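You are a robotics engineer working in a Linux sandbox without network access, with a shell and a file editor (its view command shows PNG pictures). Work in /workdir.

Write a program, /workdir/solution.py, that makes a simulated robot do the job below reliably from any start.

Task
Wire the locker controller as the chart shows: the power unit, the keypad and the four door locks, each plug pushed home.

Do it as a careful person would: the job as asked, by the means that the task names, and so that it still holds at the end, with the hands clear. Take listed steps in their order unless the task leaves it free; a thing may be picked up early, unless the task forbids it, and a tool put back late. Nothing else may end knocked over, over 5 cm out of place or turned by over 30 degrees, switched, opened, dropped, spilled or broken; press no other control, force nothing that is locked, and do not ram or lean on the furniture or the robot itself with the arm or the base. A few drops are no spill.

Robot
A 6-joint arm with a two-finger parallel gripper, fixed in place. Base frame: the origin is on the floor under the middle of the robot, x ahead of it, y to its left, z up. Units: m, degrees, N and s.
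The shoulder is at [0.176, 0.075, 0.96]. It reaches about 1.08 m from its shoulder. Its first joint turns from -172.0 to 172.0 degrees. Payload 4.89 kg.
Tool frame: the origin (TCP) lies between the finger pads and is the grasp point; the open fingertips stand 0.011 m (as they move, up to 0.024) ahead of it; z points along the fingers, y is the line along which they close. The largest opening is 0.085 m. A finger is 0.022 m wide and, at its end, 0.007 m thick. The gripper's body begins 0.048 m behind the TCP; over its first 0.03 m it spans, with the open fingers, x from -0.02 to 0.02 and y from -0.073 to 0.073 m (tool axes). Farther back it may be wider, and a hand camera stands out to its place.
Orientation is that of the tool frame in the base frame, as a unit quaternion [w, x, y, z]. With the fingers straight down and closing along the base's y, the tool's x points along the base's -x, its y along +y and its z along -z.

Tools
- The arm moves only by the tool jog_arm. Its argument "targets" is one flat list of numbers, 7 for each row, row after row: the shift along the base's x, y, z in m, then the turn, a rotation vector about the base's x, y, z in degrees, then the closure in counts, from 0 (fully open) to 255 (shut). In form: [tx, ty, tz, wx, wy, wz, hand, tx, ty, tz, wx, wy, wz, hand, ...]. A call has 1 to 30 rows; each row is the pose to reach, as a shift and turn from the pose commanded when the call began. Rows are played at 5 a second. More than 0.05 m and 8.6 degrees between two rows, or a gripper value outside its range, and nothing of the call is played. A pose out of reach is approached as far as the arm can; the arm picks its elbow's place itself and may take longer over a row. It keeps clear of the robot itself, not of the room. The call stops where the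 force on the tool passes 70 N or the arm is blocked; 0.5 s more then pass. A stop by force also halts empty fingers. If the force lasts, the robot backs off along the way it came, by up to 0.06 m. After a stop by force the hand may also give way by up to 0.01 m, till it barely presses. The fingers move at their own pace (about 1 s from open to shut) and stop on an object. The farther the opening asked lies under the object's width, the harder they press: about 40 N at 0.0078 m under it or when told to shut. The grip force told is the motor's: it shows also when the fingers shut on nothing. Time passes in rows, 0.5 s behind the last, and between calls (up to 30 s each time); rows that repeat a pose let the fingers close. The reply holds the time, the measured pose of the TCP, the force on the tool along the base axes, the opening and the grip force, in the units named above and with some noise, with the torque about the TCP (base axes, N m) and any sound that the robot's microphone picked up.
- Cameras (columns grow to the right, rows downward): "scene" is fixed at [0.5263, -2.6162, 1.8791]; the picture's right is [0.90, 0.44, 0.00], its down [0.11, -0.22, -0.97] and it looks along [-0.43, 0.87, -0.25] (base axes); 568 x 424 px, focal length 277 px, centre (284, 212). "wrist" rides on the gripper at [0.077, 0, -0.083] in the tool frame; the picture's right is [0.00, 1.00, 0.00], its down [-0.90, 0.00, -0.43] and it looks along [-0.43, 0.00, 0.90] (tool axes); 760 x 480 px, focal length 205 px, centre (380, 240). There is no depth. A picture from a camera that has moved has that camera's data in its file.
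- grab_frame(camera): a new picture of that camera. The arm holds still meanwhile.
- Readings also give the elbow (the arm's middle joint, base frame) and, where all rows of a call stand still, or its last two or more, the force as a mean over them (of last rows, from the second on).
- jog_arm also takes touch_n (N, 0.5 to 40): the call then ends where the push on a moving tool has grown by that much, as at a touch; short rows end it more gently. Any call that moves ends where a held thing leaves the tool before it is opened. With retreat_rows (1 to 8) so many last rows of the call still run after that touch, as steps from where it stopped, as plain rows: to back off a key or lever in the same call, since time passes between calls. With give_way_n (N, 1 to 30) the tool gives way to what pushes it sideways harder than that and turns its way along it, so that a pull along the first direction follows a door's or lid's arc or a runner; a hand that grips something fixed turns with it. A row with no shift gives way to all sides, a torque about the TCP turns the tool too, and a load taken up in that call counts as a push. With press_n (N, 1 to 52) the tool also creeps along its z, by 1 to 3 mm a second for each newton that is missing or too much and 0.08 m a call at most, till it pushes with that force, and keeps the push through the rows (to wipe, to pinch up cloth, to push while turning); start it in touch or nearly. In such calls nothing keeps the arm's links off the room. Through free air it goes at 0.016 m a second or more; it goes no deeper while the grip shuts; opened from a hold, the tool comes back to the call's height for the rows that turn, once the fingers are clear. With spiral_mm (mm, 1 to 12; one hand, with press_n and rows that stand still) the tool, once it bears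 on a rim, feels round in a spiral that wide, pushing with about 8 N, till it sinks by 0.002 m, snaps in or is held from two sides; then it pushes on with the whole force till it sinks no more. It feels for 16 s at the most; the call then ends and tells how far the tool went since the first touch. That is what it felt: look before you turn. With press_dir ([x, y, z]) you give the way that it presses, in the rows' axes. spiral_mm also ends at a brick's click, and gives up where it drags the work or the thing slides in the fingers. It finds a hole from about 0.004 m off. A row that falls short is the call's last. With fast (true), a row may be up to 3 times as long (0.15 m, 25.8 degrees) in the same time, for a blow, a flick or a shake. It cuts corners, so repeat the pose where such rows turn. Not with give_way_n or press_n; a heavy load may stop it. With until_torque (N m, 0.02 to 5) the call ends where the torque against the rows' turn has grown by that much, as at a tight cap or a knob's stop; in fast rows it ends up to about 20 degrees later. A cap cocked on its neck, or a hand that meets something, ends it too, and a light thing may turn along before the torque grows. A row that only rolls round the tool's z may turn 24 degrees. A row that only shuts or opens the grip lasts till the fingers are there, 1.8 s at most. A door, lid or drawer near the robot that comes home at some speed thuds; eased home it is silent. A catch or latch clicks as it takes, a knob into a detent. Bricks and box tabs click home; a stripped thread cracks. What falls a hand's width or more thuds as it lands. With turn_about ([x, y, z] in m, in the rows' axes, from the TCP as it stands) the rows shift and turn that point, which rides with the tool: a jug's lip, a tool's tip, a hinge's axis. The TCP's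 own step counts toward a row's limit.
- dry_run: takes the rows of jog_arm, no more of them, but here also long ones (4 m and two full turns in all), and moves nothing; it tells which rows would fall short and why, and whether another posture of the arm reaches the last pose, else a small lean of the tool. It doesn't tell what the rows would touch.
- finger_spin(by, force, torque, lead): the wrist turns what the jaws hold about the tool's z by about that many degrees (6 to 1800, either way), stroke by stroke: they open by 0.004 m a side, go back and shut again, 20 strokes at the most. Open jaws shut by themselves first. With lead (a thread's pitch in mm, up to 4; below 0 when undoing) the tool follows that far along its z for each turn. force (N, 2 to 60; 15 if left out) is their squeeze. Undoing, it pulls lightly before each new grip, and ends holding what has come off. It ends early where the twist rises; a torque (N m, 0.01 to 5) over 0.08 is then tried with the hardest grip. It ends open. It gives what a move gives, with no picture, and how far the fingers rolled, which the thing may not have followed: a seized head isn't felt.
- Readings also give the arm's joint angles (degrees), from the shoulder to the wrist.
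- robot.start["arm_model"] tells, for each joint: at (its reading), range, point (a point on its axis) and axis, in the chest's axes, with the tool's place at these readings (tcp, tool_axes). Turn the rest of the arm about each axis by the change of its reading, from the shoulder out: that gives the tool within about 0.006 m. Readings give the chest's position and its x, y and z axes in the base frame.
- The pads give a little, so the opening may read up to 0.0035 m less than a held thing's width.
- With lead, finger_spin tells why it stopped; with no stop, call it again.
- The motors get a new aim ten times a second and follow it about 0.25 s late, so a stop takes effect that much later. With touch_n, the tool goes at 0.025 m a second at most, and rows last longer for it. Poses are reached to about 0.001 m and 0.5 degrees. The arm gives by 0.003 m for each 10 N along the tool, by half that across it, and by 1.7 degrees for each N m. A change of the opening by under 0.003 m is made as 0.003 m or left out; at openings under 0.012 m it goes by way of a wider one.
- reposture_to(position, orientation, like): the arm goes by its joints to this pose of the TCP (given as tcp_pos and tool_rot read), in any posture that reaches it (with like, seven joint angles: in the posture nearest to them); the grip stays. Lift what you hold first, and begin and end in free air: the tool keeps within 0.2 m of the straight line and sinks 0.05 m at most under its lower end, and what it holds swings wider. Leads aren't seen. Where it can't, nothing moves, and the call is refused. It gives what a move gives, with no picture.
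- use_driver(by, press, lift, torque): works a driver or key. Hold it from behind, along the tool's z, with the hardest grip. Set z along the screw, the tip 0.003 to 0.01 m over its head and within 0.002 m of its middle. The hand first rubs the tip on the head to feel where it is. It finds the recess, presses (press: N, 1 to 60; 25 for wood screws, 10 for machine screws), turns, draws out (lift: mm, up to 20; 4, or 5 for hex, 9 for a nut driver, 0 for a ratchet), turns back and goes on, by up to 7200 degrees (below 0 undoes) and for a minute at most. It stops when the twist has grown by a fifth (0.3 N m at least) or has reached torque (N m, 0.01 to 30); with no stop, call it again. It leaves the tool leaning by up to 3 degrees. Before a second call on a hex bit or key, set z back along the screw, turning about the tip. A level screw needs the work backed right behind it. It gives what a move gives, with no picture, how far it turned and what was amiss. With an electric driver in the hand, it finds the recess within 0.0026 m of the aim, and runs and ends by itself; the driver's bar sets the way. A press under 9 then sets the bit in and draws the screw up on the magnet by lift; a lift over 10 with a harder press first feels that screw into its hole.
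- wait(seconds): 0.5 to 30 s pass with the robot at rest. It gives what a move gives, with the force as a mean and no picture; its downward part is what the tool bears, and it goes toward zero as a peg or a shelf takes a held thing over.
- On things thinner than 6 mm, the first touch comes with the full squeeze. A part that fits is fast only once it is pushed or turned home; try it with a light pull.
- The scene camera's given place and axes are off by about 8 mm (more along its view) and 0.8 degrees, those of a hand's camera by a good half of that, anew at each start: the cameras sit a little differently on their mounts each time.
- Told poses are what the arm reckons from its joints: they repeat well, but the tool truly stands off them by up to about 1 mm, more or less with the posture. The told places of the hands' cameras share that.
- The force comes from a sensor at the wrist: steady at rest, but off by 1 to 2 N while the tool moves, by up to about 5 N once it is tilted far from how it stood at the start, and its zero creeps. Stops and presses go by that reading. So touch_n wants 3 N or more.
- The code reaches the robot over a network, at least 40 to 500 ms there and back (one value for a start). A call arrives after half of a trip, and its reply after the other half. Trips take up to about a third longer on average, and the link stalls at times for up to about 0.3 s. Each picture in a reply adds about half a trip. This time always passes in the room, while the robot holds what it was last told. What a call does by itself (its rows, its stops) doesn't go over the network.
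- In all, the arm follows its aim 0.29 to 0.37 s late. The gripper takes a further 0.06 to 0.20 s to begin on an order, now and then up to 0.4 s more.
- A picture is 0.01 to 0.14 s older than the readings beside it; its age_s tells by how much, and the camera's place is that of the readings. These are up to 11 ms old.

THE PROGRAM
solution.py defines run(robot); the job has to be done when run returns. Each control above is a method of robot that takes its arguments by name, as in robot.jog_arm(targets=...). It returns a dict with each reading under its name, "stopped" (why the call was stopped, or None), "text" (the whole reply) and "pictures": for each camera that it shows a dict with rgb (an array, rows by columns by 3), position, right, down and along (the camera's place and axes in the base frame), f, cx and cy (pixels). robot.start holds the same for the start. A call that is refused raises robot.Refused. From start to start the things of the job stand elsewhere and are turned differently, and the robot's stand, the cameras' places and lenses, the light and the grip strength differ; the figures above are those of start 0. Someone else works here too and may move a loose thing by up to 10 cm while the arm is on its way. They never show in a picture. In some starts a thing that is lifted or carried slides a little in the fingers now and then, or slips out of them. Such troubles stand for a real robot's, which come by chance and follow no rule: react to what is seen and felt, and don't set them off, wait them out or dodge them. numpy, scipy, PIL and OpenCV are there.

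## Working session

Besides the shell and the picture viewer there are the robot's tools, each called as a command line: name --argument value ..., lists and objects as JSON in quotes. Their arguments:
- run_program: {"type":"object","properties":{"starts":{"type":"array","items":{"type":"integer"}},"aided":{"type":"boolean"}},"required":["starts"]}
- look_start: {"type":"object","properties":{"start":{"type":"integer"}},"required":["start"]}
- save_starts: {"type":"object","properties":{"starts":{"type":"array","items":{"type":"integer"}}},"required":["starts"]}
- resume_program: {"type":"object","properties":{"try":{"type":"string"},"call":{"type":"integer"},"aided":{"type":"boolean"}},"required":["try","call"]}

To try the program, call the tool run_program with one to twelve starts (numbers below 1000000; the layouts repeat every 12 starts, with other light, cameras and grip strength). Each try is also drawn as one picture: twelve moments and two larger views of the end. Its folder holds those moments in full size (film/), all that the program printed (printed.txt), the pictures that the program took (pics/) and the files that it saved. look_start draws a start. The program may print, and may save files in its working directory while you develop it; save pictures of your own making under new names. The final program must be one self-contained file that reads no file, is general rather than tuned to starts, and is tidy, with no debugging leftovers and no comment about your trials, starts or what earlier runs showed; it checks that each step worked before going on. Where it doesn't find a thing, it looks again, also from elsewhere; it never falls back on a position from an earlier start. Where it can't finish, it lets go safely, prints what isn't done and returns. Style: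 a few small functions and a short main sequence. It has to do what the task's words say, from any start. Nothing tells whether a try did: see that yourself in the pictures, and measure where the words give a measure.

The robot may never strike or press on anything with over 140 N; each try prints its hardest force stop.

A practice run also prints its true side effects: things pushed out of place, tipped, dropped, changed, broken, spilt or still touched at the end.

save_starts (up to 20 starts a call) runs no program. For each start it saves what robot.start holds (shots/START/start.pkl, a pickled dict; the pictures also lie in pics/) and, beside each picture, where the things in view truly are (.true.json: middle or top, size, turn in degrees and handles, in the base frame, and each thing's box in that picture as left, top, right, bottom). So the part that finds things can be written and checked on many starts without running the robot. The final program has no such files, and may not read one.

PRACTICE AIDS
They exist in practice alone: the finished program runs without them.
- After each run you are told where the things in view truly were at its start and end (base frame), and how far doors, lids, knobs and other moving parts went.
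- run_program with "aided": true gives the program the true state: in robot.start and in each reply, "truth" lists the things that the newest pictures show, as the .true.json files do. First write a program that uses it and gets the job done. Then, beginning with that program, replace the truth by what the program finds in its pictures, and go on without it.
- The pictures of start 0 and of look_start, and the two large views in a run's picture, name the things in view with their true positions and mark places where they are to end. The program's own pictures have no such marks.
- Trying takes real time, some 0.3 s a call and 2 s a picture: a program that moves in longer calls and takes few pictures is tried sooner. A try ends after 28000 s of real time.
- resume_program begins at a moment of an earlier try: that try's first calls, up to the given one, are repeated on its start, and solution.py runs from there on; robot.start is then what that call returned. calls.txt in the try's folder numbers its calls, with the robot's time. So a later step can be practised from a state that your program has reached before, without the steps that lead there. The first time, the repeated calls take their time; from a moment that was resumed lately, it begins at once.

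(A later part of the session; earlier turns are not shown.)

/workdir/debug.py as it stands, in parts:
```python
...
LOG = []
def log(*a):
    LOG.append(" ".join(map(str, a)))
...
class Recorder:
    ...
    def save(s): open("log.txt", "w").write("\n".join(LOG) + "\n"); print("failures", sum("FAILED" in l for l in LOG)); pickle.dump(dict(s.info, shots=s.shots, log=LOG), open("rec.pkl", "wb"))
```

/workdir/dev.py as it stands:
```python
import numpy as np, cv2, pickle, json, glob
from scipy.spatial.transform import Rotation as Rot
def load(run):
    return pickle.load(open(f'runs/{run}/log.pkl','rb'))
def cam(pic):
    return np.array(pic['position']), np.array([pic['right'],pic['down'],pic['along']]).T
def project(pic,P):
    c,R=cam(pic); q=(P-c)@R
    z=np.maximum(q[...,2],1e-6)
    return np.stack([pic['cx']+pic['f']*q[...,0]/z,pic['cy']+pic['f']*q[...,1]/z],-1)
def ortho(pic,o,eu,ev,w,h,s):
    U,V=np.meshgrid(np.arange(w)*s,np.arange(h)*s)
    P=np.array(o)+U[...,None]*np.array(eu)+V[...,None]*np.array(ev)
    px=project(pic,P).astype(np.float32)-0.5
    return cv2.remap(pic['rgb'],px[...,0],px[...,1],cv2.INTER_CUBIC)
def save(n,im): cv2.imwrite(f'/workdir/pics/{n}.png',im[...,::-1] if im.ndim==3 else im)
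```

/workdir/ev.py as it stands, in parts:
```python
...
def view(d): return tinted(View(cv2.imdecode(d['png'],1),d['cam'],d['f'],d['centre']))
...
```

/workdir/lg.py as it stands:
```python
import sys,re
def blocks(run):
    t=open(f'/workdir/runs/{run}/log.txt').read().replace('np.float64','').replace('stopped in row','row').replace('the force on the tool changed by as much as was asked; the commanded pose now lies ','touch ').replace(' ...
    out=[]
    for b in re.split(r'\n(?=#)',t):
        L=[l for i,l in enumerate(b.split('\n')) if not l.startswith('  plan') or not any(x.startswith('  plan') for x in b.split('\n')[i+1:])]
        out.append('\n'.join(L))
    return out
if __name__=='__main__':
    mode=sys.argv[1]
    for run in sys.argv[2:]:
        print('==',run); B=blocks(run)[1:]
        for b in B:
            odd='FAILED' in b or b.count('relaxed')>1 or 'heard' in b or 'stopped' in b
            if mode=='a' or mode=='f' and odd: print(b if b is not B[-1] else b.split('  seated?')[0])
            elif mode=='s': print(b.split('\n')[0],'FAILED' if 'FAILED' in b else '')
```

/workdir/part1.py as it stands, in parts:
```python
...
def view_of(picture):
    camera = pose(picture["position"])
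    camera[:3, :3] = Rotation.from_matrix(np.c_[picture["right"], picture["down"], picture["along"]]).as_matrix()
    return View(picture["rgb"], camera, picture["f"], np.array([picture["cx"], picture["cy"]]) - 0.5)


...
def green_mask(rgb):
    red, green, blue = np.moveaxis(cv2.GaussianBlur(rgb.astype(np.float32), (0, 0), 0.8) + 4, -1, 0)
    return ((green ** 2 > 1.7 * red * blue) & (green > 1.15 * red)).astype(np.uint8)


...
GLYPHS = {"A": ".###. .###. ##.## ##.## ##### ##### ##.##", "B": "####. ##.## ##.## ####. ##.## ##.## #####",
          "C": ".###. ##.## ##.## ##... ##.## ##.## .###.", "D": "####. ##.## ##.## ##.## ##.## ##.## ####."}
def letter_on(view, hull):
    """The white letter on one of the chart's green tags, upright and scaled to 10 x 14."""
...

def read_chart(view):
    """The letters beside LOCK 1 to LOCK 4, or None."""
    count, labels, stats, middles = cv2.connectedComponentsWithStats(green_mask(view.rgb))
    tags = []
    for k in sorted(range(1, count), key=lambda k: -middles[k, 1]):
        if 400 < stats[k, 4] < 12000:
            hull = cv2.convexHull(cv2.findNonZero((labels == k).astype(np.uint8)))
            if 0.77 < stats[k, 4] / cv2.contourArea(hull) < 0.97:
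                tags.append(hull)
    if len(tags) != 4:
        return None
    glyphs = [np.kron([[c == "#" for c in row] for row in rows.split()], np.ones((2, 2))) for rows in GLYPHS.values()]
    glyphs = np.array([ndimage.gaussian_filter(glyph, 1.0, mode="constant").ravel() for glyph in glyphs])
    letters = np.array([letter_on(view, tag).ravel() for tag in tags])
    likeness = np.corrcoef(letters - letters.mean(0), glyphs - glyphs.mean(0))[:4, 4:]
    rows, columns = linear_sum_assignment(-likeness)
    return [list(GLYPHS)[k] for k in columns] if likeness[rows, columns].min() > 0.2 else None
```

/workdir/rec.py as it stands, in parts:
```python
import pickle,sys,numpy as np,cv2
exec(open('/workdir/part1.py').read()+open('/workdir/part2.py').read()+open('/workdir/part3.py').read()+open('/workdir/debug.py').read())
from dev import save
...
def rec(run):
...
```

run_program --starts '[12,13,14,15,16,17,18,19,20,21,22,23]' --aided true

```text
start 12: the program ran to its end; ended at 3212 s after 1472 calls; force stops 0; side effects: none; picture: runs/012_start12/film.png
truly, at the start (base frame, m): black lead middle [0.532, 0.328, 0.743]; black plug middle [0.406, 0.464, 0.747], turned 43.0 degrees; black plug middle [0.657, 0.19, 0.747], turned -137.0 degrees; white lead middle [0.9, -0.049, 0.743]; white plug middle [0.747, 0.056, 0.747], turned 55.0 degrees; red lead middle [0.49, 0.295, 0.743]; red plug middle [0.368, 0.438, 0.747], turned 43.0 degrees; red plug middle [0.624, 0.164, 0.747], turned -137.0 degrees; yellow lead middle [0.639, 0.191, 0.743]; yellow plug middle [0.483, 0.295, 0.747], turned 56.0 degrees; yellow plug middle [0.794, 0.085, 0.747], turned -124.0 degrees; green lead middle [0.755, -0.088, 0.745]; green plug middle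 [0.852, -0.249, 0.747], turned -146.0 degrees; blue lead middle [0.85, -0.154, 0.743]; blue plug middle [0.704, -0.036, 0.747], turned 51.0 degrees
truly, at the end (base frame, m): black lead middle [0.586, 0.293, 0.762]; black plug middle [0.52, 0.435, 0.772], turned -44.0 degrees; black plug middle [0.725, 0.23, 0.772], turned -45.0 degrees; white lead middle [0.799, -0.046, 0.748]; white plug middle [0.867, 0.088, 0.772], turned -41.0 degrees; white plug middle [0.864, -0.07, 0.747], turned -30.0 degrees; red lead middle [0.636, 0.21, 0.756]; red plug middle [0.603, 0.355, 0.772], turned -44.0 degrees; red plug middle [0.783, 0.175, 0.772], turned -46.0 degrees; yellow lead middle [0.696, 0.149, 0.754]; yellow plug middle [0.666, 0.291, 0.772], turned -44.0 degrees; yellow plug middle [0.84, 0.118, 0.772], turned -45.0 degrees; green lead middle [0.783, 0.058, 0.76]; green plug middle [0.755, 0.203, 0.772], turned -44.0 degrees; green plug middle [0.927, 0.03, 0.772], turned -47.0 degrees; blue lead middle [0.845, 0.0, 0.761]
failures 30
Not done: no plug is home in keypad.

start 13: the program ran to its end; ended at 24 s after 18 calls; force stops 0; side effects: none; picture: runs/012_start13/film.png
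truly, at the start (base frame, m): black lead middle [0.568, 0.297, 0.743]; black plug middle [0.422, 0.412, 0.747], turned 51.0 degrees; black plug middle [0.712, 0.18, 0.747], turned -129.0 degrees; white lead middle [0.89, -0.011, 0.743]; white plug middle [0.787, 0.143, 0.747], turned 33.0 degrees; white plug middle [0.991, -0.167, 0.747], turned -147.0 degrees; red lead middle [0.484, 0.278, 0.743]; red plug middle [0.361, 0.421, 0.747], turned 41.0 degrees; yellow lead middle [0.491, 0.154, 0.743]; yellow plug middle [0.361, 0.289, 0.747], turned 44.0 degrees; yellow plug middle [0.62, 0.018, 0.747], turned -136.0 degrees; green plug middle [0.771, 0.077, 0.747], turned 34.0 degrees
truly, at the end (base frame, m): black lead middle [0.568, 0.297, 0.743]; black plug middle [0.422, 0.412, 0.747], turned 51.0 degrees; black plug middle [0.712, 0.18, 0.747], turned -129.0 degrees; white lead middle [0.89, -0.011, 0.743]; white plug middle [0.787, 0.143, 0.747], turned 33.0 degrees; white plug middle [0.991, -0.167, 0.747], turned -147.0 degrees; red lead middle [0.484, 0.278, 0.743]; red plug middle [0.361, 0.421, 0.747], turned 41.0 degrees; red plug middle [0.605, 0.135, 0.747], turned -139.0 degrees; yellow lead middle [0.491, 0.154, 0.743]; yellow plug middle [0.361, 0.289, 0.747], turned 44.0 degrees; yellow plug middle [0.62, 0.018, 0.747], turned -136.0 degrees; green lead middle [0.876, -0.078, 0.743]; green plug middle [0.771, 0.077, 0.747], turned 34.0 degrees; green plug middle [0.979, -0.235, 0.747], turned -146.0 degrees; blue lead middle [0.903, -0.168, 0.743]
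Stopped: the chart could not be read
failures 0
Not done: no plug is home in power unit, lock 1, lock 2, POWER, A, B, C, D, KEYS, lock 3, lock 4, keypad.

start 14: the program ran to its end; ended at 870 s after 385 calls; force stops 0; side effects: none; picture: runs/012_start14/film.png
truly, at the start (base frame, m): black lead middle [0.645, 0.34, 0.743]; black plug middle [0.52, 0.477, 0.747], turned 42.0 degrees; black plug middle [0.768, 0.201, 0.747], turned -138.0 degrees; white lead middle [0.925, -0.021, 0.743]; white plug middle [0.783, 0.098, 0.747], turned 50.0 degrees; white plug middle [1.066, -0.141, 0.747], turned -130.0 degrees; red lead middle [0.513, 0.277, 0.743]; red plug middle [0.377, 0.407, 0.747], turned 46.0 degrees; red plug middle [0.647, 0.147, 0.747], turned -134.0 degrees; yellow lead middle [0.422, 0.33, 0.743]; yellow plug middle [0.301, 0.474, 0.747], turned 43.0 degrees; yellow plug middle [0.558, 0.2, 0.747], turned -137.0 degrees; green lead middle [0.814, 0.013, 0.743]; green plug middle [0.704, 0.166, 0.747], turned 40.0 degrees; green plug middle [0.943, -0.123, 0.747], turned -140.0 degrees; blue lead middle [0.882, -0.108, 0.743]
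truly, at the end (base frame, m): black lead middle [0.58, 0.36, 0.761]; black plug middle [0.52, 0.506, 0.772], turned -45.0 degrees; black plug middle [0.725, 0.301, 0.772], turned -45.0 degrees; white lead middle [0.926, 0.014, 0.761]; white plug middle [0.867, 0.159, 0.772], turned -45.0 degrees; white plug middle [1.071, -0.046, 0.772], turned -46.0 degrees; red lead middle [0.695, 0.218, 0.757]; red plug middle [0.666, 0.362, 0.772], turned -45.0 degrees; red plug middle [0.839, 0.189, 0.772], turned -46.0 degrees; yellow lead middle [0.636, 0.28, 0.759]; yellow plug middle [0.603, 0.426, 0.772], turned -44.0 degrees; yellow plug middle [0.783, 0.246, 0.772], turned -45.0 degrees; green lead middle [0.782, 0.127, 0.755]; green plug middle [0.755, 0.274, 0.772], turned -45.0 degrees; green plug middle [0.928, 0.101, 0.772], turned -46.0 degrees; blue lead middle [0.845, 0.071, 0.76]
failures 0
All twelve plugs are home.

start 15: the program ran to its end; ended at 910 s after 481 calls; force stops 0; side effects: none; picture: runs/012_start15/film.png
truly, at the start (base frame, m): black lead middle [0.607, 0.348, 0.743]; black plug middle [0.498, 0.497, 0.747], turned 36.0 degrees; black plug middle [0.715, 0.196, 0.747], turned -144.0 degrees; white lead middle [0.858, 0.116, 0.743]; white plug middle [0.728, 0.248, 0.747], turned 44.0 degrees; red lead middle [0.536, 0.273, 0.743]; red plug middle [0.426, 0.425, 0.747], turned 35.0 degrees; red plug middle [0.643, 0.119, 0.747], turned -145.0 degrees; yellow lead middle [0.465, 0.325, 0.743]; yellow plug middle [0.373, 0.488, 0.747], turned 31.0 degrees; yellow plug middle [0.566, 0.167, 0.747], turned -149.0 degrees; green lead middle [0.908, -0.033, 0.743]; green plug middle [0.799, 0.12, 0.747],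 turned 35.0 degrees; blue lead middle [0.883, -0.107, 0.743]; blue plug middle [0.973, -0.271, 0.747], turned -151.0 degrees
truly, at the end (base frame, m): black lead middle [0.58, 0.36, 0.76]; black plug middle [0.52, 0.506, 0.772], turned -45.0 degrees; black plug middle [0.725, 0.301, 0.772], turned -45.0 degrees; white lead middle [0.926, 0.014, 0.759]; white plug middle [0.867, 0.159, 0.772], turned -44.0 degrees; white plug middle [1.071, -0.045, 0.772], turned -47.0 degrees; red lead middle [0.695, 0.217, 0.758]; red plug middle [0.667, 0.362, 0.772], turned -44.0 degrees; red plug middle [0.839, 0.189, 0.772], turned -46.0 degrees; yellow lead middle [0.637, 0.28, 0.756]; yellow plug middle [0.603, 0.426, 0.772], turned -44.0 degrees; yellow plug middle [0.783, 0.246, 0.772], turned -45.0 degrees; green lead middle [0.82, 0.184, 0.803]; green plug middle [0.755, 0.274, 0.772], turned -44.0 degrees; green plug middle [0.927, 0.101, 0.772], turned -47.0 degrees; blue lead middle [0.848, 0.084, 0.758]
failures 4
All twelve plugs are home.

start 16: the program ran to its end; ended at 1320 s after 628 calls; force stops 0; side effects: none; picture: runs/012_start16/film.png
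truly, at the start (base frame, m): black lead middle [0.603, 0.325, 0.743]; black plug middle [0.467, 0.452, 0.747], turned 47.0 degrees; black plug middle [0.737, 0.197, 0.747], turned -133.0 degrees; white lead middle [0.917, -0.001, 0.743]; white plug middle [1.051, -0.13, 0.747], turned -134.0 degrees; red lead middle [0.561, 0.221, 0.743]; red plug middle [0.399, 0.317, 0.747], turned 59.0 degrees; red plug middle [0.72, 0.123, 0.747], turned -121.0 degrees; yellow lead middle [0.406, 0.292, 0.743]; yellow plug middle [0.302, 0.448, 0.747], turned 35.0 degrees; yellow plug middle [0.519, 0.142, 0.747], turned -145.0 degrees; green lead middle [0.806, 0.059, 0.743]; green plug middle [0.663, 0.18, 0.747], turned 50.0 degrees; green plug middle [0.949, -0.062, 0.747], turned -128.0 degrees; blue lead middle [0.883, -0.155, 0.743]; blue plug middle [0.733, -0.042, 0.747], turned 53.0 degrees
truly, at the end (base frame, m): black lead middle [0.545, 0.326, 0.759]; black plug middle [0.485, 0.471, 0.772], turned -45.0 degrees; black plug middle [0.69, 0.266, 0.772], turned -46.0 degrees; white lead middle [0.892, -0.023, 0.761]; white plug middle [0.831, 0.123, 0.772], turned -42.0 degrees; white plug middle [1.036, -0.081, 0.772], turned -46.0 degrees; red lead middle [0.672, 0.194, 0.762]; red plug middle [0.631, 0.327, 0.772], turned -45.0 degrees; red plug middle [0.804, 0.154, 0.772], turned -45.0 degrees; yellow lead middle [0.619, 0.249, 0.759]; yellow plug middle [0.568, 0.391, 0.772], turned -45.0 degrees; yellow plug middle [0.748, 0.21, 0.772], turned -45.0 degrees; green lead middle [0.752, 0.094, 0.752]; green plug middle [0.72, 0.238, 0.772], turned -44.0 degrees; green plug middle [0.893, 0.065, 0.772], turned -46.0 degrees; blue lead middle [0.814, 0.036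, 0.756]
failures 7
All twelve plugs are home.

start 17: the program ran to its end; ended at 811 s after 406 calls; force stops 0; side effects: none; picture: runs/012_start17/film.png
truly, at the start (base frame, m): black lead middle [0.577, 0.275, 0.743]; black plug middle [0.434, 0.392, 0.747], turned 50.0 degrees; red lead middle [0.418, 0.283, 0.743]; red plug middle [0.279, 0.41, 0.747], turned 47.0 degrees; yellow lead middle [0.393, 0.217, 0.743]; yellow plug middle [0.267, 0.356, 0.747], turned 42.0 degrees; yellow plug middle [0.517, 0.077, 0.747], turned -138.0 degrees; blue lead middle [0.663, -0.018, 0.743]; blue plug middle [0.539, 0.123, 0.747], turned 41.0 degrees; blue plug middle [0.786, -0.159, 0.747], turned -139.0 degrees
truly, at the end (base frame, m): black lead middle [0.509, 0.36, 0.76]; black plug middle [0.45, 0.506, 0.772], turned -45.0 degrees; black plug middle [0.654, 0.301, 0.772], turned -45.0 degrees; white lead middle [0.856, 0.014, 0.76]; white plug middle [0.796, 0.159, 0.772], turned -44.0 degrees; white plug middle [1.001, -0.046, 0.772], turned -46.0 degrees; red lead middle [0.567, 0.281, 0.756]; red plug middle [0.532, 0.426, 0.772], turned -45.0 degrees; red plug middle [0.712, 0.246, 0.772], turned -46.0 degrees; yellow lead middle [0.624, 0.216, 0.759]; yellow plug middle [0.595, 0.361, 0.772], turned -44.0 degrees; yellow plug middle [0.769, 0.189, 0.772], turned -45.0 degrees; green lead middle [0.775, 0.072, 0.756]; green plug middle [0.741, 0.217, 0.772], turned -45.0 degrees; green plug middle [0.921, 0.037, 0.772], turned -46.0 degrees; blue lead middle [0.712, 0.129, 0.757]
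failures 1
All twelve plugs are home.

start 18: the program ran to its end; ended at 1084 s after 444 calls; force stops 0; side effects: none; picture: runs/012_start18/film.png
truly, at the start (base frame, m): black lead middle [0.554, 0.382, 0.743]; black plug middle [0.402, 0.488, 0.747], turned 55.0 degrees; black plug middle [0.705, 0.274, 0.747], turned -125.0 degrees; red lead middle [0.474, 0.288, 0.743]; red plug middle [0.337, 0.416, 0.747], turned 47.0 degrees; red plug middle [0.609, 0.158, 0.747], turned -133.0 degrees; yellow lead middle [0.394, 0.293, 0.743]; yellow plug middle [0.262, 0.427, 0.747], turned 44.0 degrees; yellow plug middle [0.524, 0.158, 0.747], turned -136.0 degrees; blue plug middle [0.707, 0.04, 0.747], turned 58.0 degrees
truly, at the end (base frame, m): black lead middle [0.544, 0.396, 0.76]; black plug middle [0.485, 0.541, 0.772], turned -45.0 degrees; black plug middle [0.689, 0.336, 0.772], turned -46.0 degrees; white lead middle [0.888, 0.049, 0.758]; white plug middle [0.831, 0.194, 0.772], turned -44.0 degrees; white plug middle [1.035, -0.01, 0.772], turned -49.0 degrees; red lead middle [0.66, 0.253, 0.756]; red plug middle [0.631, 0.398, 0.772], turned -45.0 degrees; red plug middle [0.804, 0.224, 0.772], turned -46.0 degrees; yellow lead middle [0.602, 0.315, 0.759]; yellow plug middle [0.567, 0.46, 0.772], turned -44.0 degrees; yellow plug middle [0.748, 0.281, 0.772], turned -45.0 degrees; green lead middle [0.749, 0.166, 0.755]; green plug middle [0.72, 0.309, 0.772], turned -45.0 degrees; green plug middle [0.893, 0.136, 0.772], turned -45.0 degrees; blue lead middle [0.81, 0.107, 0.759]
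failures 1
All twelve plugs are home.

start 19: the program ran to its end; ended at 852 s after 428 calls; force stops 0; side effects: none; picture: runs/012_start19/film.png
truly, at the start (base frame, m): black lead middle [0.544, 0.385, 0.743]; black plug middle [0.428, 0.529, 0.747], turned 38.0 degrees; black plug middle [0.66, 0.242, 0.747], turned -143.0 degrees; white lead middle [0.882, 0.095, 0.743]; white plug middle [0.764, 0.237, 0.747], turned 39.0 degrees; white plug middle [0.999, -0.049, 0.747], turned -141.0 degrees; red lead middle [0.532, 0.27, 0.743]; red plug middle [0.381, 0.383, 0.747], turned 53.0 degrees; red plug middle [0.68, 0.156, 0.747], turned -127.0 degrees; yellow lead middle [0.466, 0.391, 0.744]; yellow plug middle [0.638, 0.317, 0.748], turned -109.0 degrees; green lead middle [0.868, -0.013, 0.744]; green plug middle [0.74, 0.121, 0.747], turned 43.0 degrees; green plug middle [0.999, -0.143, 0.747], turned -136.0 degrees; blue lead middle [0.908, -0.042, 0.743]; blue plug middle [0.819, 0.121, 0.747], turned 29.0 degrees
truly, at the end (base frame, m): black lead middle [0.581, 0.357, 0.76]; black plug middle [0.52, 0.505, 0.772], turned -44.0 degrees; black plug middle [0.724, 0.301, 0.772], turned -46.0 degrees; white lead middle [0.929, 0.014, 0.755]; white plug middle [0.867, 0.159, 0.772], turned -45.0 degrees; white plug middle [1.071, -0.046, 0.772], turned -46.0 degrees; red lead middle [0.694, 0.218, 0.763]; red plug middle [0.666, 0.362, 0.772], turned -45.0 degrees; red plug middle [0.84, 0.189, 0.772], turned -45.0 degrees; yellow lead middle [0.638, 0.283, 0.755]; yellow plug middle [0.603, 0.426, 0.772], turned -45.0 degrees; yellow plug middle [0.783, 0.246, 0.772], turned -45.0 degrees; green lead middle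 [0.784, 0.129, 0.757]; green plug middle [0.755, 0.274, 0.772], turned -45.0 degrees; green plug middle [0.928, 0.101, 0.772], turned -45.0 degrees; blue lead middle [0.846, 0.072, 0.756]
failures 2
All twelve plugs are home.

start 20: the program ran to its end; ended at 807 s after 406 calls; force stops 0; side effects: none; picture: runs/012_start20/film.png
truly, at the start (base frame, m): black lead middle [0.819, -0.228, 0.743]; black plug middle [0.942, -0.089, 0.747], turned -42.0 degrees; black plug middle [0.695, -0.366, 0.747], turned 138.0 degrees; white lead middle [0.411, -0.606, 0.743]; white plug middle [0.568, -0.507, 0.747], turned -58.0 degrees; red lead middle [0.72, -0.297, 0.743]; red plug middle [0.846, -0.158, 0.747], turned -42.0 degrees; red plug middle [0.592, -0.435, 0.747], turned 138.0 degrees; yellow lead middle [0.734, -0.114, 0.743]; yellow plug middle [0.871, 0.014, 0.747], turned -47.0 degrees; yellow plug middle [0.596, -0.24, 0.747], turned 133.0 degrees; green lead middle [0.39, -0.474, 0.744]; green plug middle [0.477, -0.307, 0.747], turned -25.0 degrees; blue lead middle [0.373, -0.436, 0.743]; blue plug middle [0.538, -0.347, 0.747], turned -60.0 degrees
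truly, at the end (base frame, m): black lead middle [0.749, -0.262, 0.76]; black plug middle [0.895, -0.202, 0.772], turned -135.0 degrees; black plug middle [0.69, -0.407, 0.772], turned -135.0 degrees; white lead middle [0.403, -0.608, 0.761]; white plug middle [0.548, -0.548, 0.772], turned -135.0 degrees; white plug middle [0.343, -0.753, 0.772], turned -136.0 degrees; red lead middle [0.607, -0.377, 0.755]; red plug middle [0.751, -0.348, 0.772], turned -135.0 degrees; red plug middle [0.578, -0.521, 0.772], turned -135.0 degrees; yellow lead middle [0.669, -0.319, 0.759]; yellow plug middle [0.815, -0.285, 0.772], turned -135.0 degrees; yellow plug middle [0.635, -0.465, 0.772], turned -135.0 degrees; green lead middle [0.461, -0.528, 0.758]; green plug middle [0.606, -0.493, 0.772], turned -135.0 degrees; green plug middle [0.426, -0.673, 0.772], turned -135.0 degrees; blue lead middle [0.519, -0.465, 0.758]
failures 1
All twelve plugs are home.

start 21: the program ran to its end; ended at 950 s after 432 calls; force stops 0; side effects: none; picture: runs/012_start21/film.png
truly, at the start (base frame, m): black lead middle [0.542, 0.259, 0.744]; black plug middle [0.398, 0.375, 0.747], turned 51.0 degrees; black plug middle [0.684, 0.139, 0.747], turned -129.0 degrees; white lead middle [0.879, -0.041, 0.745]; white plug middle [0.726, 0.072, 0.747], turned 49.0 degrees; white plug middle [1.006, -0.171, 0.747], turned -131.0 degrees; red lead middle [0.582, 0.206, 0.743]; red plug middle [0.487, 0.368, 0.747], turned 30.0 degrees; red plug middle [0.674, 0.044, 0.747], turned -150.0 degrees; yellow lead middle [0.444, 0.239, 0.743]; yellow plug middle [0.592, 0.124, 0.747], turned -128.0 degrees; green lead middle [0.886, -0.132, 0.743]; green plug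 middle [0.802, 0.035, 0.747], turned 26.0 degrees; blue lead middle [0.771, -0.098, 0.743]; blue plug middle [0.622, 0.015, 0.747], turned 53.0 degrees
truly, at the end (base frame, m): black lead middle [0.545, 0.254, 0.763]; black plug middle [0.485, 0.4, 0.772], turned -44.0 degrees; black plug middle [0.69, 0.195, 0.772], turned -46.0 degrees; white lead middle [0.888, -0.092, 0.76]; white plug middle [0.831, 0.053, 0.772], turned -45.0 degrees; white plug middle [1.035, -0.152, 0.772], turned -46.0 degrees; red lead middle [0.659, 0.112, 0.756]; red plug middle [0.631, 0.256, 0.772], turned -45.0 degrees; red plug middle [0.803, 0.082, 0.772], turned -47.0 degrees; yellow lead middle [0.601, 0.174, 0.759]; yellow plug middle [0.567, 0.32, 0.772], turned -45.0 degrees; yellow plug middle [0.747, 0.14, 0.772], turned -46.0 degrees; green lead middle [0.813, -0.035, 0.755]; green plug middle [0.776, 0.111, 0.772], turned -45.0 degrees; green plug middle [0.956, -0.069, 0.772], turned -45.0 degrees; blue lead middle [0.747, 0.023, 0.76]
failures 3
All twelve plugs are home.

start 22: the program ran to its end; ended at 798 s after 394 calls; force stops 0; side effects: none; picture: runs/012_start22/film.png
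truly, at the start (base frame, m): black lead middle [0.549, 0.37, 0.743]; black plug middle [0.42, 0.503, 0.747], turned 44.0 degrees; white lead middle [0.842, -0.005, 0.743]; white plug middle [0.722, 0.135, 0.747], turned 40.0 degrees; red lead middle [0.492, 0.305, 0.743]; red plug middle [0.359, 0.438, 0.747], turned 45.0 degrees; red plug middle [0.623, 0.172, 0.747], turned -135.0 degrees; yellow lead middle [0.401, 0.214, 0.743]; yellow plug middle [0.271, 0.35, 0.747], turned 43.0 degrees; yellow plug middle [0.528, 0.077, 0.747], turned -137.0 degrees; green lead middle [0.908, -0.089, 0.745]; green plug middle [0.736, -0.008, 0.747], turned 57.0 degrees; blue lead middle [0.816, -0.072, 0.743]; blue plug middle [0.707, 0.08, 0.747], turned 35.0 degrees
truly, at the end (base frame, m): black lead middle [0.545, 0.325, 0.761]; black plug middle [0.485, 0.471, 0.772], turned -45.0 degrees; black plug middle [0.69, 0.266, 0.772], turned -45.0 degrees; white lead middle [0.891, -0.021, 0.759]; white plug middle [0.831, 0.124, 0.772], turned -44.0 degrees; white plug middle [1.036, -0.081, 0.772], turned -47.0 degrees; red lead middle [0.664, 0.183, 0.753]; red plug middle [0.631, 0.327, 0.772], turned -44.0 degrees; red plug middle [0.804, 0.154, 0.772], turned -45.0 degrees; yellow lead middle [0.602, 0.244, 0.759]; yellow plug middle [0.568, 0.39, 0.772], turned -44.0 degrees; yellow plug middle [0.748, 0.21, 0.772], turned -45.0 degrees; green lead middle [0.812, 0.056, 0.76]; green plug middle [0.776, 0.182, 0.772], turned -45.0 degrees; green plug middle [0.956, 0.002, 0.772], turned -46.0 degrees; blue lead middle [0.748, 0.094, 0.756]
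failures 0
All twelve plugs are home.

start 23: the program ran to its end; ended at 786 s after 386 calls; force stops 0; side effects: none; picture: runs/012_start23/film.png
truly, at the start (base frame, m): black lead middle [0.602, 0.292, 0.743]; black plug middle [0.466, 0.419, 0.747], turned 47.0 degrees; black plug middle [0.737, 0.165, 0.747], turned -133.0 degrees; white lead middle [0.79, 0.043, 0.743]; white plug middle [0.651, 0.165, 0.747], turned 48.0 degrees; red lead middle [0.427, 0.344, 0.743]; red plug middle [0.326, 0.503, 0.747], turned 32.0 degrees; red plug middle [0.526, 0.186, 0.747], turned -148.0 degrees; yellow lead middle [0.446, 0.148, 0.743]; yellow plug middle [0.316, 0.283, 0.747], turned 44.0 degrees; yellow plug middle [0.574, 0.011, 0.747], turned -136.0 degrees; green plug middle [0.754, 0.032, 0.747], turned 57.0 degrees; blue lead middle [0.808, -0.145, 0.743]; blue plug middle [0.671, -0.016, 0.747], turned 46.0 degrees
truly, at the end (base frame, m): black lead middle [0.509, 0.36, 0.761]; black plug middle [0.449, 0.506, 0.772], turned -44.0 degrees; black plug middle [0.655, 0.301, 0.772], turned -45.0 degrees; white lead middle [0.856, 0.014, 0.76]; white plug middle [0.796, 0.159, 0.772], turned -45.0 degrees; white plug middle [1.001, -0.046, 0.772], turned -45.0 degrees; red lead middle [0.567, 0.28, 0.756]; red plug middle [0.531, 0.425, 0.772], turned -44.0 degrees; red plug middle [0.712, 0.246, 0.772], turned -45.0 degrees; yellow lead middle [0.624, 0.217, 0.76]; yellow plug middle [0.596, 0.362, 0.772], turned -44.0 degrees; yellow plug middle [0.769, 0.189, 0.772], turned -45.0 degrees; green lead middle [0.776, 0.071, 0.757]; green plug middle [0.741, 0.217, 0.772], turned -45.0 degrees; green plug middle [0.921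, 0.037, 0.772], turned -46.0 degrees; blue lead middle [0.712, 0.13, 0.758]
failures 0
All twelve plugs are home.
```

```bash
cd /workdir && sed -i "s/b.count('relaxed')>1/b.count('  push')>2/" lg.py && python3 lg.py s 012_start12 | head -50; python3 lg.py f 012_start12 | grep -v '  look' | cut -c1-170 | head -90; cat runs/012_start13/log.txt
```

```text
== 012_start12
# keypad white(-56,-405,-79d s0.96) call 45 of 12 FAILED
# keypad white(-72,-379,-35d s0.99) call 104 of 12 FAILED
# POWER black(-90,119,-94d s0.99) call 151 of 12 FAILED
# POWER black(-121,189,-93d s0.79) call 174 of 12 FAILED
# POWER black(-120,189,-92d s0.80) call 195 of 12 FAILED
# lock 2 yellow(-142,319,101d s0.43) call 242 of 12 FAILED
# lock 2 yellow(-130,256,85d s0.49) call 265 of 12 
# power unit black(-40,477,99d s1.02) call 292 of 11 
# POWER black(-60,190,158d s0.67) call 321 of 10 FAILED
# keypad white(-120,-330,-21d s1.09) call 376 of 10 FAILED
# B red(-147,119,-91d s1.03) call 397 of 10 
# keypad white(-195,-301,-25d s1.18) call 423 of 9 FAILED
# D yellow(-51,-98,-59d s0.90) call 470 of 9 
# KEYS white(-141,-102,42d s0.92) call 496 of 8 
# lock 1 red(-150,314,89d s1.09) call 524 of 7 
# lock 4 blue(-181,-443,-78d s1.01) call 551 of 6 
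# C blue(-217,-75,90d s0.97) call 575 of 5 
# A green(-191,32,119d s1.15) call 602 of 4 
# lock 3 green(-182,-252,-111d s1.07) call 628 of 3 
# POWER black(-112,125,-166d s0.67) call 655 of 2 FAILED
# POWER black(-163,101,-97d s0.85) call 706 of 2 FAILED
# POWER black(-202,132,-120d s0.76) call 729 of 2 FAILED
# POWER black(-201,145,-126d s0.72) call 752 of 2 
# keypad white(-127,-306,-47d s1.11) call 778 of 1 FAILED
# keypad white(-124,-306,-41d s1.14) call 823 of 1 FAILED
# keypad white(-205,-251,-41d s1.10) call 846 of 1 FAILED
# keypad white(-125,-246,-27d s1.06) call 893 of 1 FAILED
# keypad white(-125,-247,-22d s1.08) call 935 of 1 FAILED
# keypad white(-202,-212,-31d s1.05) call 958 of 1 FAILED
# keypad white(-127,-211,-16d s1.06) call 1007 of 1 FAILED
# keypad white(-125,-211,-9d s1.06) call 1050 of 1 FAILED
# keypad white(-193,-194,-18d s1.01) call 1072 of 1 FAILED
# keypad white(-125,-213,-7d s1.05) call 1118 of 1 FAILED
# keypad white(-141,-213,0d s1.01) call 1172 of 1 FAILED
# keypad white(-192,-210,-14d s1.06) call 1195 of 1 FAILED
# keypad white(-127,-210,-3d s1.02) call 1245 of 1 FAILED
# keypad white(-125,-212,3d s1.00) call 1289 of 1 FAILED
# keypad white(-186,-206,-1d s1.00) call 1310 of 1 FAILED
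# keypad white(-126,-214,6d s1.01) call 1355 of 1 FAILED
# keypad white(-126,-213,11d s1.00) call 1404 of 1 FAILED
# keypad white(-182,-214,8d s1.00) call 1427 of 1 FAILED
== 012_start12
# keypad white(-56,-405,-79d s0.96) call 45 of 12
  both white(-56,-404,-80d s0.82) [-56.1 -404.1 0.0 y-80.2] 1.0 truth [0.0 0.2 -1.0 y0 t90]
  plan 4.2 [-15.3 1.9 21.7 y5.2 p-45.8 r-7.2]
  width 0.0158 [ 0.2 -1.2 -0.8]
  lifted 0.0158
  standoff 0 0.0158 truth [-0.1 0.8 -0.8 y0 t90] [  0.79  -68.971]
  push [-5.6 0.2 0.0 y0.1 p0.6 r0.6] [-2.5  1.6 -1. ] 
  push [-5.5 -0.3 0.4 y-0.1 p1.6 r1.3] [-3.6  1.5  2.1] 
  push [1.4 -0.2 1.6 y0.2 p2.3 r2.0] [11.9 -4.5  1.4] 
  push [-3.5 0.0 -0.2 y-0.3 p0.8 r0.5] [-2.  -0.  -0.4] 
  push [-3.4 0.0 0.1 y-0.1 p1.9 r1.1] [-2.8  1.5  1.4] 
  push [-3.3 -0.0 0.7 y-0.0 p3.6 r2.1] [-4.   1.6  0.9] 
  push [-3.4 -1.0 1.2 y-0.0 p0.2 r0.1] [-1.6 -2.2  1.3] 
  push [-3.3 -1.0 1.2 y-0.3 p0.2 r0.5] [-2.3 -2.2  0.8] 
  push [1.5 -1.0 1.8 y0.1 p0.7 r0.8] [ 7.6 -3.7  1.1] 
  push [-3.2 -1.3 0.5 y-0.1 p0.5 r0.1] [-1.1 -0.1 -0.6] 
  push [-3.0 -2.9 -0.0 y-0.4 p2.0 r0.5] [-2.7 -0.4  0.5] 
  push [-2.3 -5.9 -0.3 y-0.6 p3.7 r1.2] [-3.3  0.1  0.7] 
  push [-2.3 -0.4 -1.2 y-0.2 p0.3 r0.5] [-1.6 -0.2 -0.6] 
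  push [-2.1 -1.5 0.6 y0.1 p1.4 r1.0] [-4.2  2.4  1. ] 
  push [-1.9 -1.1 2.0 y0.4 p3.0 r2.1] [-4.5  3.2  2.5] 
  put down at [-0.12 -0.33]
  FAILED
order -0.28 ['keypad', 'POWER', 'lock 2', 'power unit', 'B', 'D', 'KEYS', 'lock 1', 'lock 4', 'C', 'A', 'lock 3']
# keypad white(-72,-379,-35d s0.99) call 104 of 12
  both white(-71,-378,-35d s0.78) [-71.4 -378.0 0.0 y-35.3] 1.0 truth [-0.3 1.0 -1.0 y0 t90]
  plan 3.7 [-15.3 3.9 21.9 y10.2 p-45.1 r-14.2]
  width 0.0158 [-0.7 -0.3  1.9]
  lifted 0.0158
  standoff 0 0.0158 truth [0.4 -0.2 -2.1 y1 t90] [  0.779 -69.464]
  push [-6.7 -0.1 0.7 y0.4 p0.0 r0.3] [-1.9  0.2  0.5] 
  push [-6.3 0.2 0.4 y0.2 p0.5 r0.5] [-1.6 -0.1 -0.1] 
  push [-8.0 0.6 0.2 y-0.1 p0.8 r0.5] [-2.  -1.1  0.4] 
  push [-8.0 0.1 0.1 y-0.1 p0.7 r0.1] [-2.5 -0.   0.5] 
  push [-8.0 -0.6 0.8 y0.2 p0.3 r0.1] [-1.9 -0.2 -0.3] 
  put down at [-0.12 -0.33]
  FAILED
order -0.19 ['POWER', 'lock 2', 'power unit', 'keypad', 'B', 'D', 'KEYS', 'lock 1', 'lock 4', 'C', 'A', 'lock 3']
# POWER black(-90,119,-94d s0.99) call 151 of 12
  both black(-90,120,-93d s0.63) [-90.3 119.9 0.0 y-92.5] 0.74 truth [-0.5 -0.6 -1.0 y1 t90]
  plan 0.0 [-5.2 0.0 22.1 y0.0 p-10.0 r0.0]
  drag black [-82.4 190.0 3.0 y71.3] call 158
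  width 0.0032 [-0.   0.3  1.2]
  FAILED
order -0.14 ['POWER', 'lock 2', 'power unit', 'keypad', 'B', 'D', 'KEYS', 'lock 1', 'lock 4', 'C', 'A', 'lock 3']
# POWER black(-121,189,-93d s0.79) call 174 of 12
  plan 0.0 [-5.2 0.0 22.1 y0.0 p-10.0 r0.0]
  FAILED
order -0.15 ['POWER', 'lock 2', 'power unit', 'keypad', 'B', 'D', 'KEYS', 'lock 1', 'lock 4', 'C', 'A', 'lock 3']
# POWER black(-120,189,-92d s0.80) call 195 of 12
  plan 0.0 [-5.2 0.0 22.1 y0.0 p-10.0 r0.0]
  drag black [-105.9 275.1 3.0 y73.9] call 212
  width 0.0025 [-0.3  0.3  1.3]
  FAILED
order -0.22 ['lock 2', 'power unit', 'keypad', 'POWER', 'B', 'D', 'KEYS', 'lock 1', 'lock 4', 'C', 'A', 'lock 3']
# lock 2 yellow(-142,319,101d s0.43) call 242 of 12
  both yellow(-142,318,101d s0.26) [-142.0 318.3 0.6 y100.5 p2.5 r-0.0] 0.78 truth [1.6 0.8 -1.5 y1 t90]
  plan 0.0 [-5.2 0.0 22.1 y0.0 p-10.0 r0.0]
  drag yellow [-110.2 210.3 3.0 y87.4] call 249
  width 0.0029 [-0.   0.3  0.3]
  FAILED
order -0.55 ['lock 2', 'power unit', 'keypad', 'POWER', 'B', 'D', 'KEYS', 'lock 1', 'lock 4', 'C', 'A', 'lock 3']
# POWER black(-60,190,158d s0.67) call 321 of 10
  both black(-57,194,172d s0.29) [-56.6 193.8 7.1 y171.7 p6.6 r-0.4] 0.83 truth [4.5 0.5 1.4 y-7 t49]
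  plan 0.0 [-5.2 0.0 22.1 y0.0 p-10.0 r0.0]
  width 0.0166 [-0.6 -1.5  1. ]
  lifted 0.0166
  standoff 0 0.0166 truth [13.4 -0.2 3.2 y-3 t59] [  0.536 -40.343]
  push [-18.7 -1.3 0.7 y-0.0 p1.1 r0.0] [-1.6  0.5  1. ] 
  push [-16.6 -0.1 0.6 y0.1 p1.2 r-0.0] [0.1 0.  0. ] 
  push [-16.3 -0.0 -0.9 y-0.1 p0.7 r0.4] [-2.3 -0.4  0.2] 
  push [-15.9 -0.2 0.1 y0.3 p1.0 r-0.2] [-1.1 -0.1 -0.2] 
  push [-16.0 -0.6 0.2 y-0.3 p0.8 r0.4] [-3.  -0.3  0.3] 
  put down at [-0.11   0.194]
   stopped: row 13: the force on the tool changed by as much as was asked; the commanded pose now lie [ 0.4 -0.2  1. ] {'touch_n': 8} call 367
  FAILED
# keypad white(-120,-330,-21d s1.09) call 376 of 10
  both white(-119,-330,-21d s0.77) [-119.1 -330.2 0.0 y-21.3] 1.0 truth [-0.5 1.2 -1.0 y0 t90]
  plan 3.7 [-15.3 3.9 21.9 y10.2 p-45.1 r-14.2]
  drag white [-172.0 -307.5 3.0 y-35.1] call 383
  width 0.0032 [-0.1 -0.2  0.4]
  FAILED
# keypad white(-195,-301,-25d s1.18) call 423 of 9
  both white(-195,-300,-25d s0.67) [-195.3 -300.1 1.2 y-24.8 p4.7 r0.0] 1.0 truth [0.3 0.3 0.8 y-0 t84]
  plan 3.7 [-15.3 3.9 21.9 y10.2 p-45.1 r-14.2]
  width 0.0166 [-0.8 -1.4 -0.7]
  lifted 0.0166
  standoff 0 0.0166 truth [-0.9 0.2 -1.0 y1 t90] [  0.779 -69.544]
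  push [-6.2 -0.4 0.2 y0.4 p0.8 r0.4] [-2.7 -0.3 -1.2] 
chart None
chart ['B', 'D', 'A', 'C']
chart ['B', 'A', 'C', 'D']
chart None
chart None
```

```bash
cd /workdir && python3 - <<'EOF'
from rec import *
R=rec('012_start13'); S=[s for s in R['shots'] if s['where']=='study_chart']
ims=[]
for s in S[:3]:
    rgb=s['pic']['rgb']; m=green_mask(rgb)
    ims.append(np.hstack([rgb[::-1,::-1],np.dstack([m*255]*3)[::-1,::-1]])[130:])
save('v',np.vstack(ims))
EOF
```

```text
(no output)
```

View /workdir/pics/v.png

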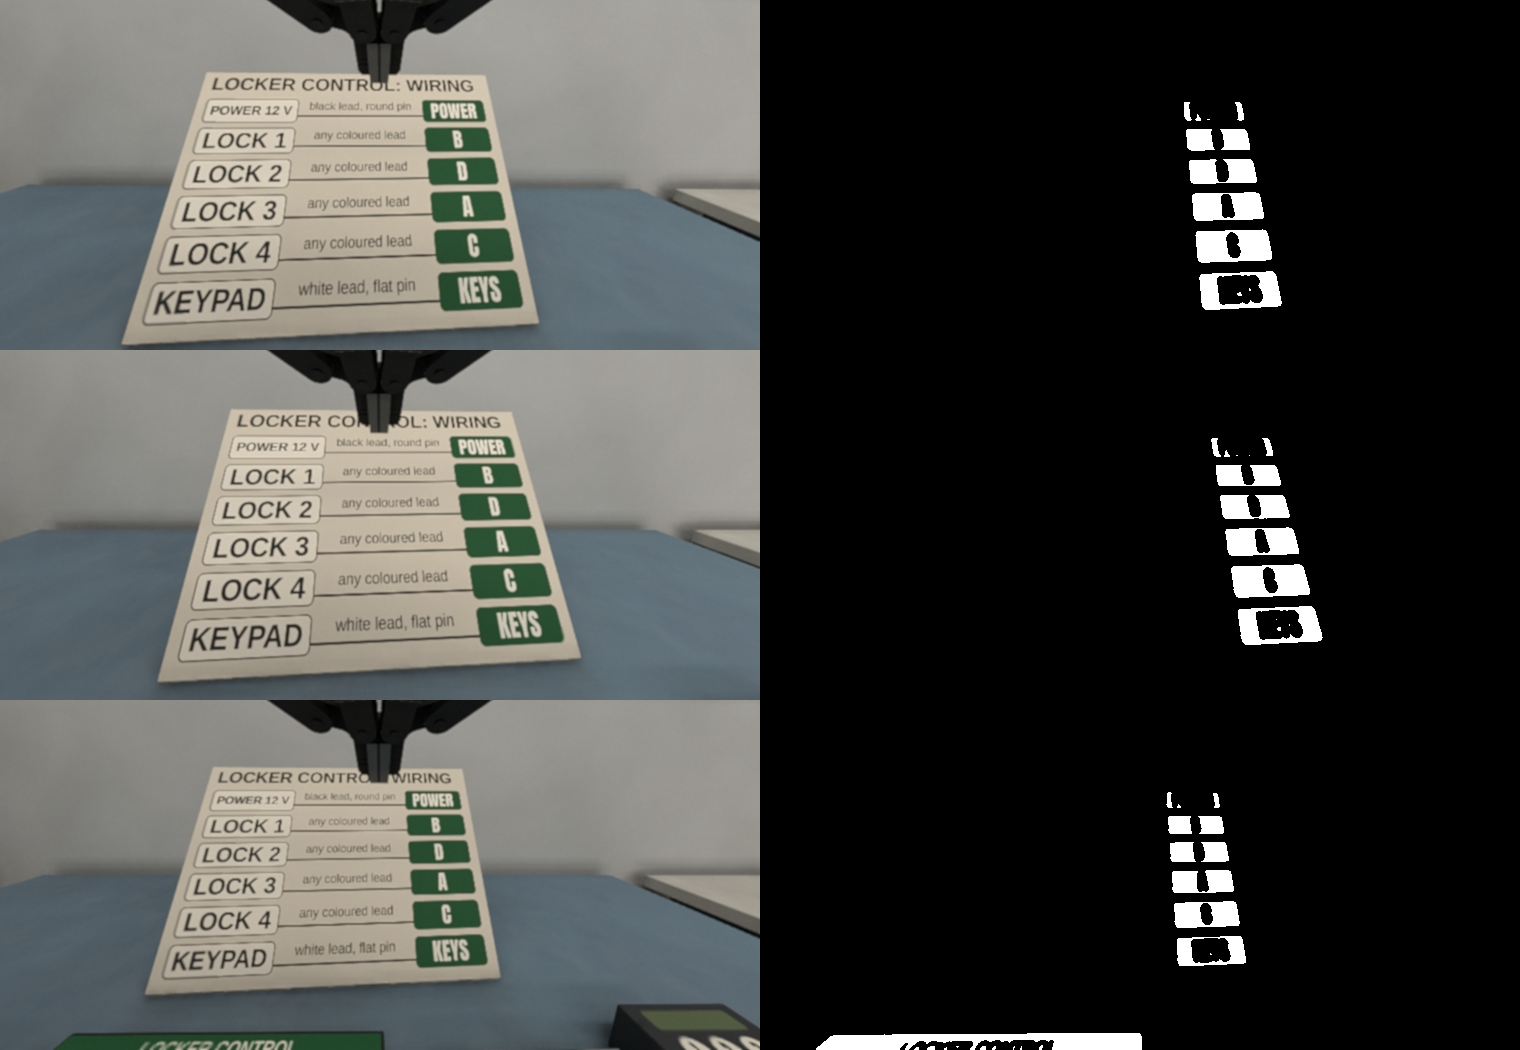

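```bash
cd /workdir && python3 - <<'EOF'
s=open('part1.py').read()
a=s.index('def read_chart')
s=s[:a]+'''def letter_tags(view):
    """The outlines of the chart's green tags that bear a single letter, from top to bottom."""
    green = green_mask(view.rgb)
    whole = cv2.morphologyEx(green, cv2.MORPH_CLOSE, np.ones((1, 25)))
    tags = []
    for contour in cv2.findContours(whole, cv2.RETR_EXTERNAL, cv2.CHAIN_APPROX_NONE)[0]:
        hull = cv2.convexHull(contour)
        left, top, width, height = cv2.boundingRect(hull)
        band = green[top + height // 3:top + 2 * height // 3, left:left + width]
        if 500 < cv2.contourArea(hull) < 12000 and 2 < width / height < 4.5 and 0.6 < band.min(0).mean() < 0.93:
            tags.append((top + height / 2, hull))
    return [hull for _, hull in sorted(tags, key=lambda tag: -tag[0])]


def read_chart(view):
    """The letters beside LOCK 1 to LOCK 4, or None."""
    tags = letter_tags(view)
    if len(tags) != 4:
        return None
    glyphs = [np.kron([[c == "#" for c in row] for row in rows.split()], np.ones((2, 2))) for rows in GLYPHS.values()]
    glyphs = np.array([ndimage.gaussian_filter(glyph, 1.0, mode="constant").ravel() for glyph in glyphs])
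    letters = np.array([letter_on(view, tag).ravel() for tag in tags])
    likeness = np.corrcoef(letters - letters.mean(0), glyphs - glyphs.mean(0))[:4, 4:]
    rows, columns = linear_sum_assignment(-likeness)
    log("likeness", likeness[rows, columns].round(2), np.sort(likeness, 1)[:, -2].round(2))  # DEV
    return [list(GLYPHS)[k] for k in columns] if likeness[rows, columns].min() > 0.2 else None
'''
open('part1.py','w').write(s)
EOF
cat > t13.py <<'EOF'
from rec import *
import glob,os
if not os.path.exists('charts.pkl') or len(sys.argv)>1:
    C=[]
    for f in sorted(glob.glob('runs/*/rec.pkl')):
        R=pickle.load(open(f,'rb')); C+=[(f.split('/')[1],s['pic']) for s in R['shots'] if s['where']=='study_chart']
    pickle.dump(C,open('charts.pkl','wb'))
for run,pic in pickle.load(open('charts.pkl','rb')):
    v=view_of(dict(pic,rgb=cv2.imdecode(pic['rgb'],1))); LOG[:]=['']; r=read_chart(v); print(run,r and ''.join(r),LOG[-1],[cv2.boundingRect(h)[2:] for h in letter_tags(v)] if not r else '')
EOF
OMP_NUM_THREADS=1 python3 t13.py
```

```text
010_start1 BDAC likeness [0.65 0.74 0.74 0.82] [ 0.36 -0.06 -0.1  -0.08] 
010_start1 BDAC likeness [0.61 0.79 0.73 0.83] [ 0.39 -0.08 -0.1  -0.21] 
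010_start10 BDAC likeness [0.36 0.71 0.69 0.79] [ 0.32  0.02 -0.1  -0.09] 
010_start10 BDAC likeness [0.51 0.75 0.74 0.83] [ 0.41 -0.05 -0.18 -0.11] 
010_start4 BDAC likeness [0.64 0.77 0.73 0.83] [ 0.3  -0.04 -0.15 -0.19] 
010_start4 BDAC likeness [0.56 0.71 0.73 0.78] [ 0.36  0.   -0.15 -0.16] 
011_start0 None  [(55, 21), (58, 24), (60, 27)]
011_start0 None  [(55, 20), (58, 23), (60, 27)]
011_start1 BDAC likeness [0.56 0.79 0.76 0.83] [ 0.33 -0.05 -0.13 -0.07] 
011_start1 BDAC likeness [0.67 0.82 0.78 0.84] [ 0.34 -0.06 -0.2  -0.13] 
011_start10 BDAC likeness [0.54 0.72 0.74 0.79] [ 0.45 -0.   -0.21 -0.12] 
011_start10 BDAC likeness [0.5  0.75 0.76 0.76] [ 0.45 -0.05 -0.17 -0.11] 
011_start4 BDAC likeness [0.54 0.75 0.76 0.8 ] [ 0.44  0.03 -0.19 -0.17] 
011_start4 BDAC likeness [0.56 0.78 0.71 0.81] [ 0.21 -0.06 -0.15 -0.14] 
011_start7 BDAC likeness [0.48 0.73 0.7  0.84] [ 0.38 -0.1  -0.09 -0.16] 
011_start7 BDAC likeness [0.67 0.8  0.75 0.84] [ 0.24  0.01 -0.23 -0.17] 
011_start9 BDAC likeness [0.67 0.75 0.73 0.84] [ 0.48  0.06 -0.27 -0.11] 
011_start9 BDAC likeness [0.59 0.77 0.81 0.86] [ 0.46  0.01 -0.2  -0.16] 
011_start9 BDAC likeness [0.47 0.78 0.74 0.87] [ 0.25  0.01 -0.1  -0.16] 
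011_start9 BDAC likeness [0.6  0.67 0.78 0.77] [ 0.34 -0.04 -0.14 -0.02] 
011_start9 BDAC likeness [0.54 0.81 0.76 0.83] [ 0.36  0.05 -0.17 -0.14] 
012_start12 None  [(55, 21), (58, 24), (60, 28)]
012_start12 None  [(56, 21), (58, 24), (61, 27)]
012_start13 BDAC likeness [0.46 0.74 0.76 0.84] [ 0.46 -0.08 -0.02 -0.21] 
012_start13 BDAC likeness [0.61 0.69 0.74 0.87] [ 0.41 -0.13 -0.01 -0.14] 
012_start13 BDAC likeness [0.6  0.83 0.8  0.86] [ 0.31 -0.13 -0.1  -0.13] 
012_start13 BDAC likeness [0.6  0.84 0.79 0.89] [ 0.27 -0.01 -0.12 -0.15] 
012_start13 BDAC likeness [0.5  0.85 0.79 0.89] [ 0.08 -0.08 -0.06 -0.12] 
012_start14 BDAC likeness [0.44 0.41 0.69 0.78] [ 0.44 -0.05 -0.09 -0.1 ] 
012_start14 BDAC likeness [0.59 0.52 0.73 0.75] [ 0.35 -0.05 -0.18 -0.14] 
012_start15 None  [(66, 25), (68, 29), (72, 34)]
012_start15 None  [(64, 24), (68, 28), (71, 33)]
012_start16 BDAC likeness [0.6  0.72 0.72 0.82] [ 0.39 -0.09 -0.15 -0.09] 
012_start16 BDAC likeness [0.62 0.73 0.74 0.83] [ 0.26  0.03 -0.16 -0.11] 
012_start17 None  [(71, 27), (75, 32), (80, 38)]
012_start17 BDAC likeness [0.56 0.82 0.73 0.87] [ 0.37 -0.05 -0.08 -0.21] 
012_start18 None  [(68, 27), (72, 31), (77, 36)]
012_start18 BDAC likeness [0.4  0.71 0.67 0.84] [ 0.4  -0.13 -0.01 -0.15] 
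012_start19 BDAC likeness [0.54 0.73 0.66 0.86] [ 0.34 -0.09  0.01 -0.15] 
012_start19 BDAC likeness [0.46 0.68 0.61 0.86] [ 0.46 -0.07  0.07 -0.19] 
012_start20 None  [(75, 29), (80, 35), (85, 42)]
012_start20 None  [(80, 28), (85, 34), (91, 41)]
012_start21 BDAC likeness [0.49 0.66 0.69 0.81] [ 0.16 -0.05 -0.14 -0.06] 
012_start21 BDAC likeness [0.55 0.68 0.81 0.82] [ 0.46 -0.05 -0.22 -0.06] 
012_start22 BDAC likeness [0.42 0.74 0.66 0.83] [ 0.42 -0.13  0.02 -0.21] 
012_start22 BDAC likeness [0.57 0.71 0.77 0.87] [ 0.29 -0.06 -0.15 -0.15] 
012_start23 None  [(86, 34), (93, 40), (100, 48)]
012_start23 None  [(89, 33), (96, 38), (104, 47)]
012_start23 None  [(73, 27), (78, 32), (83, 37)]
```

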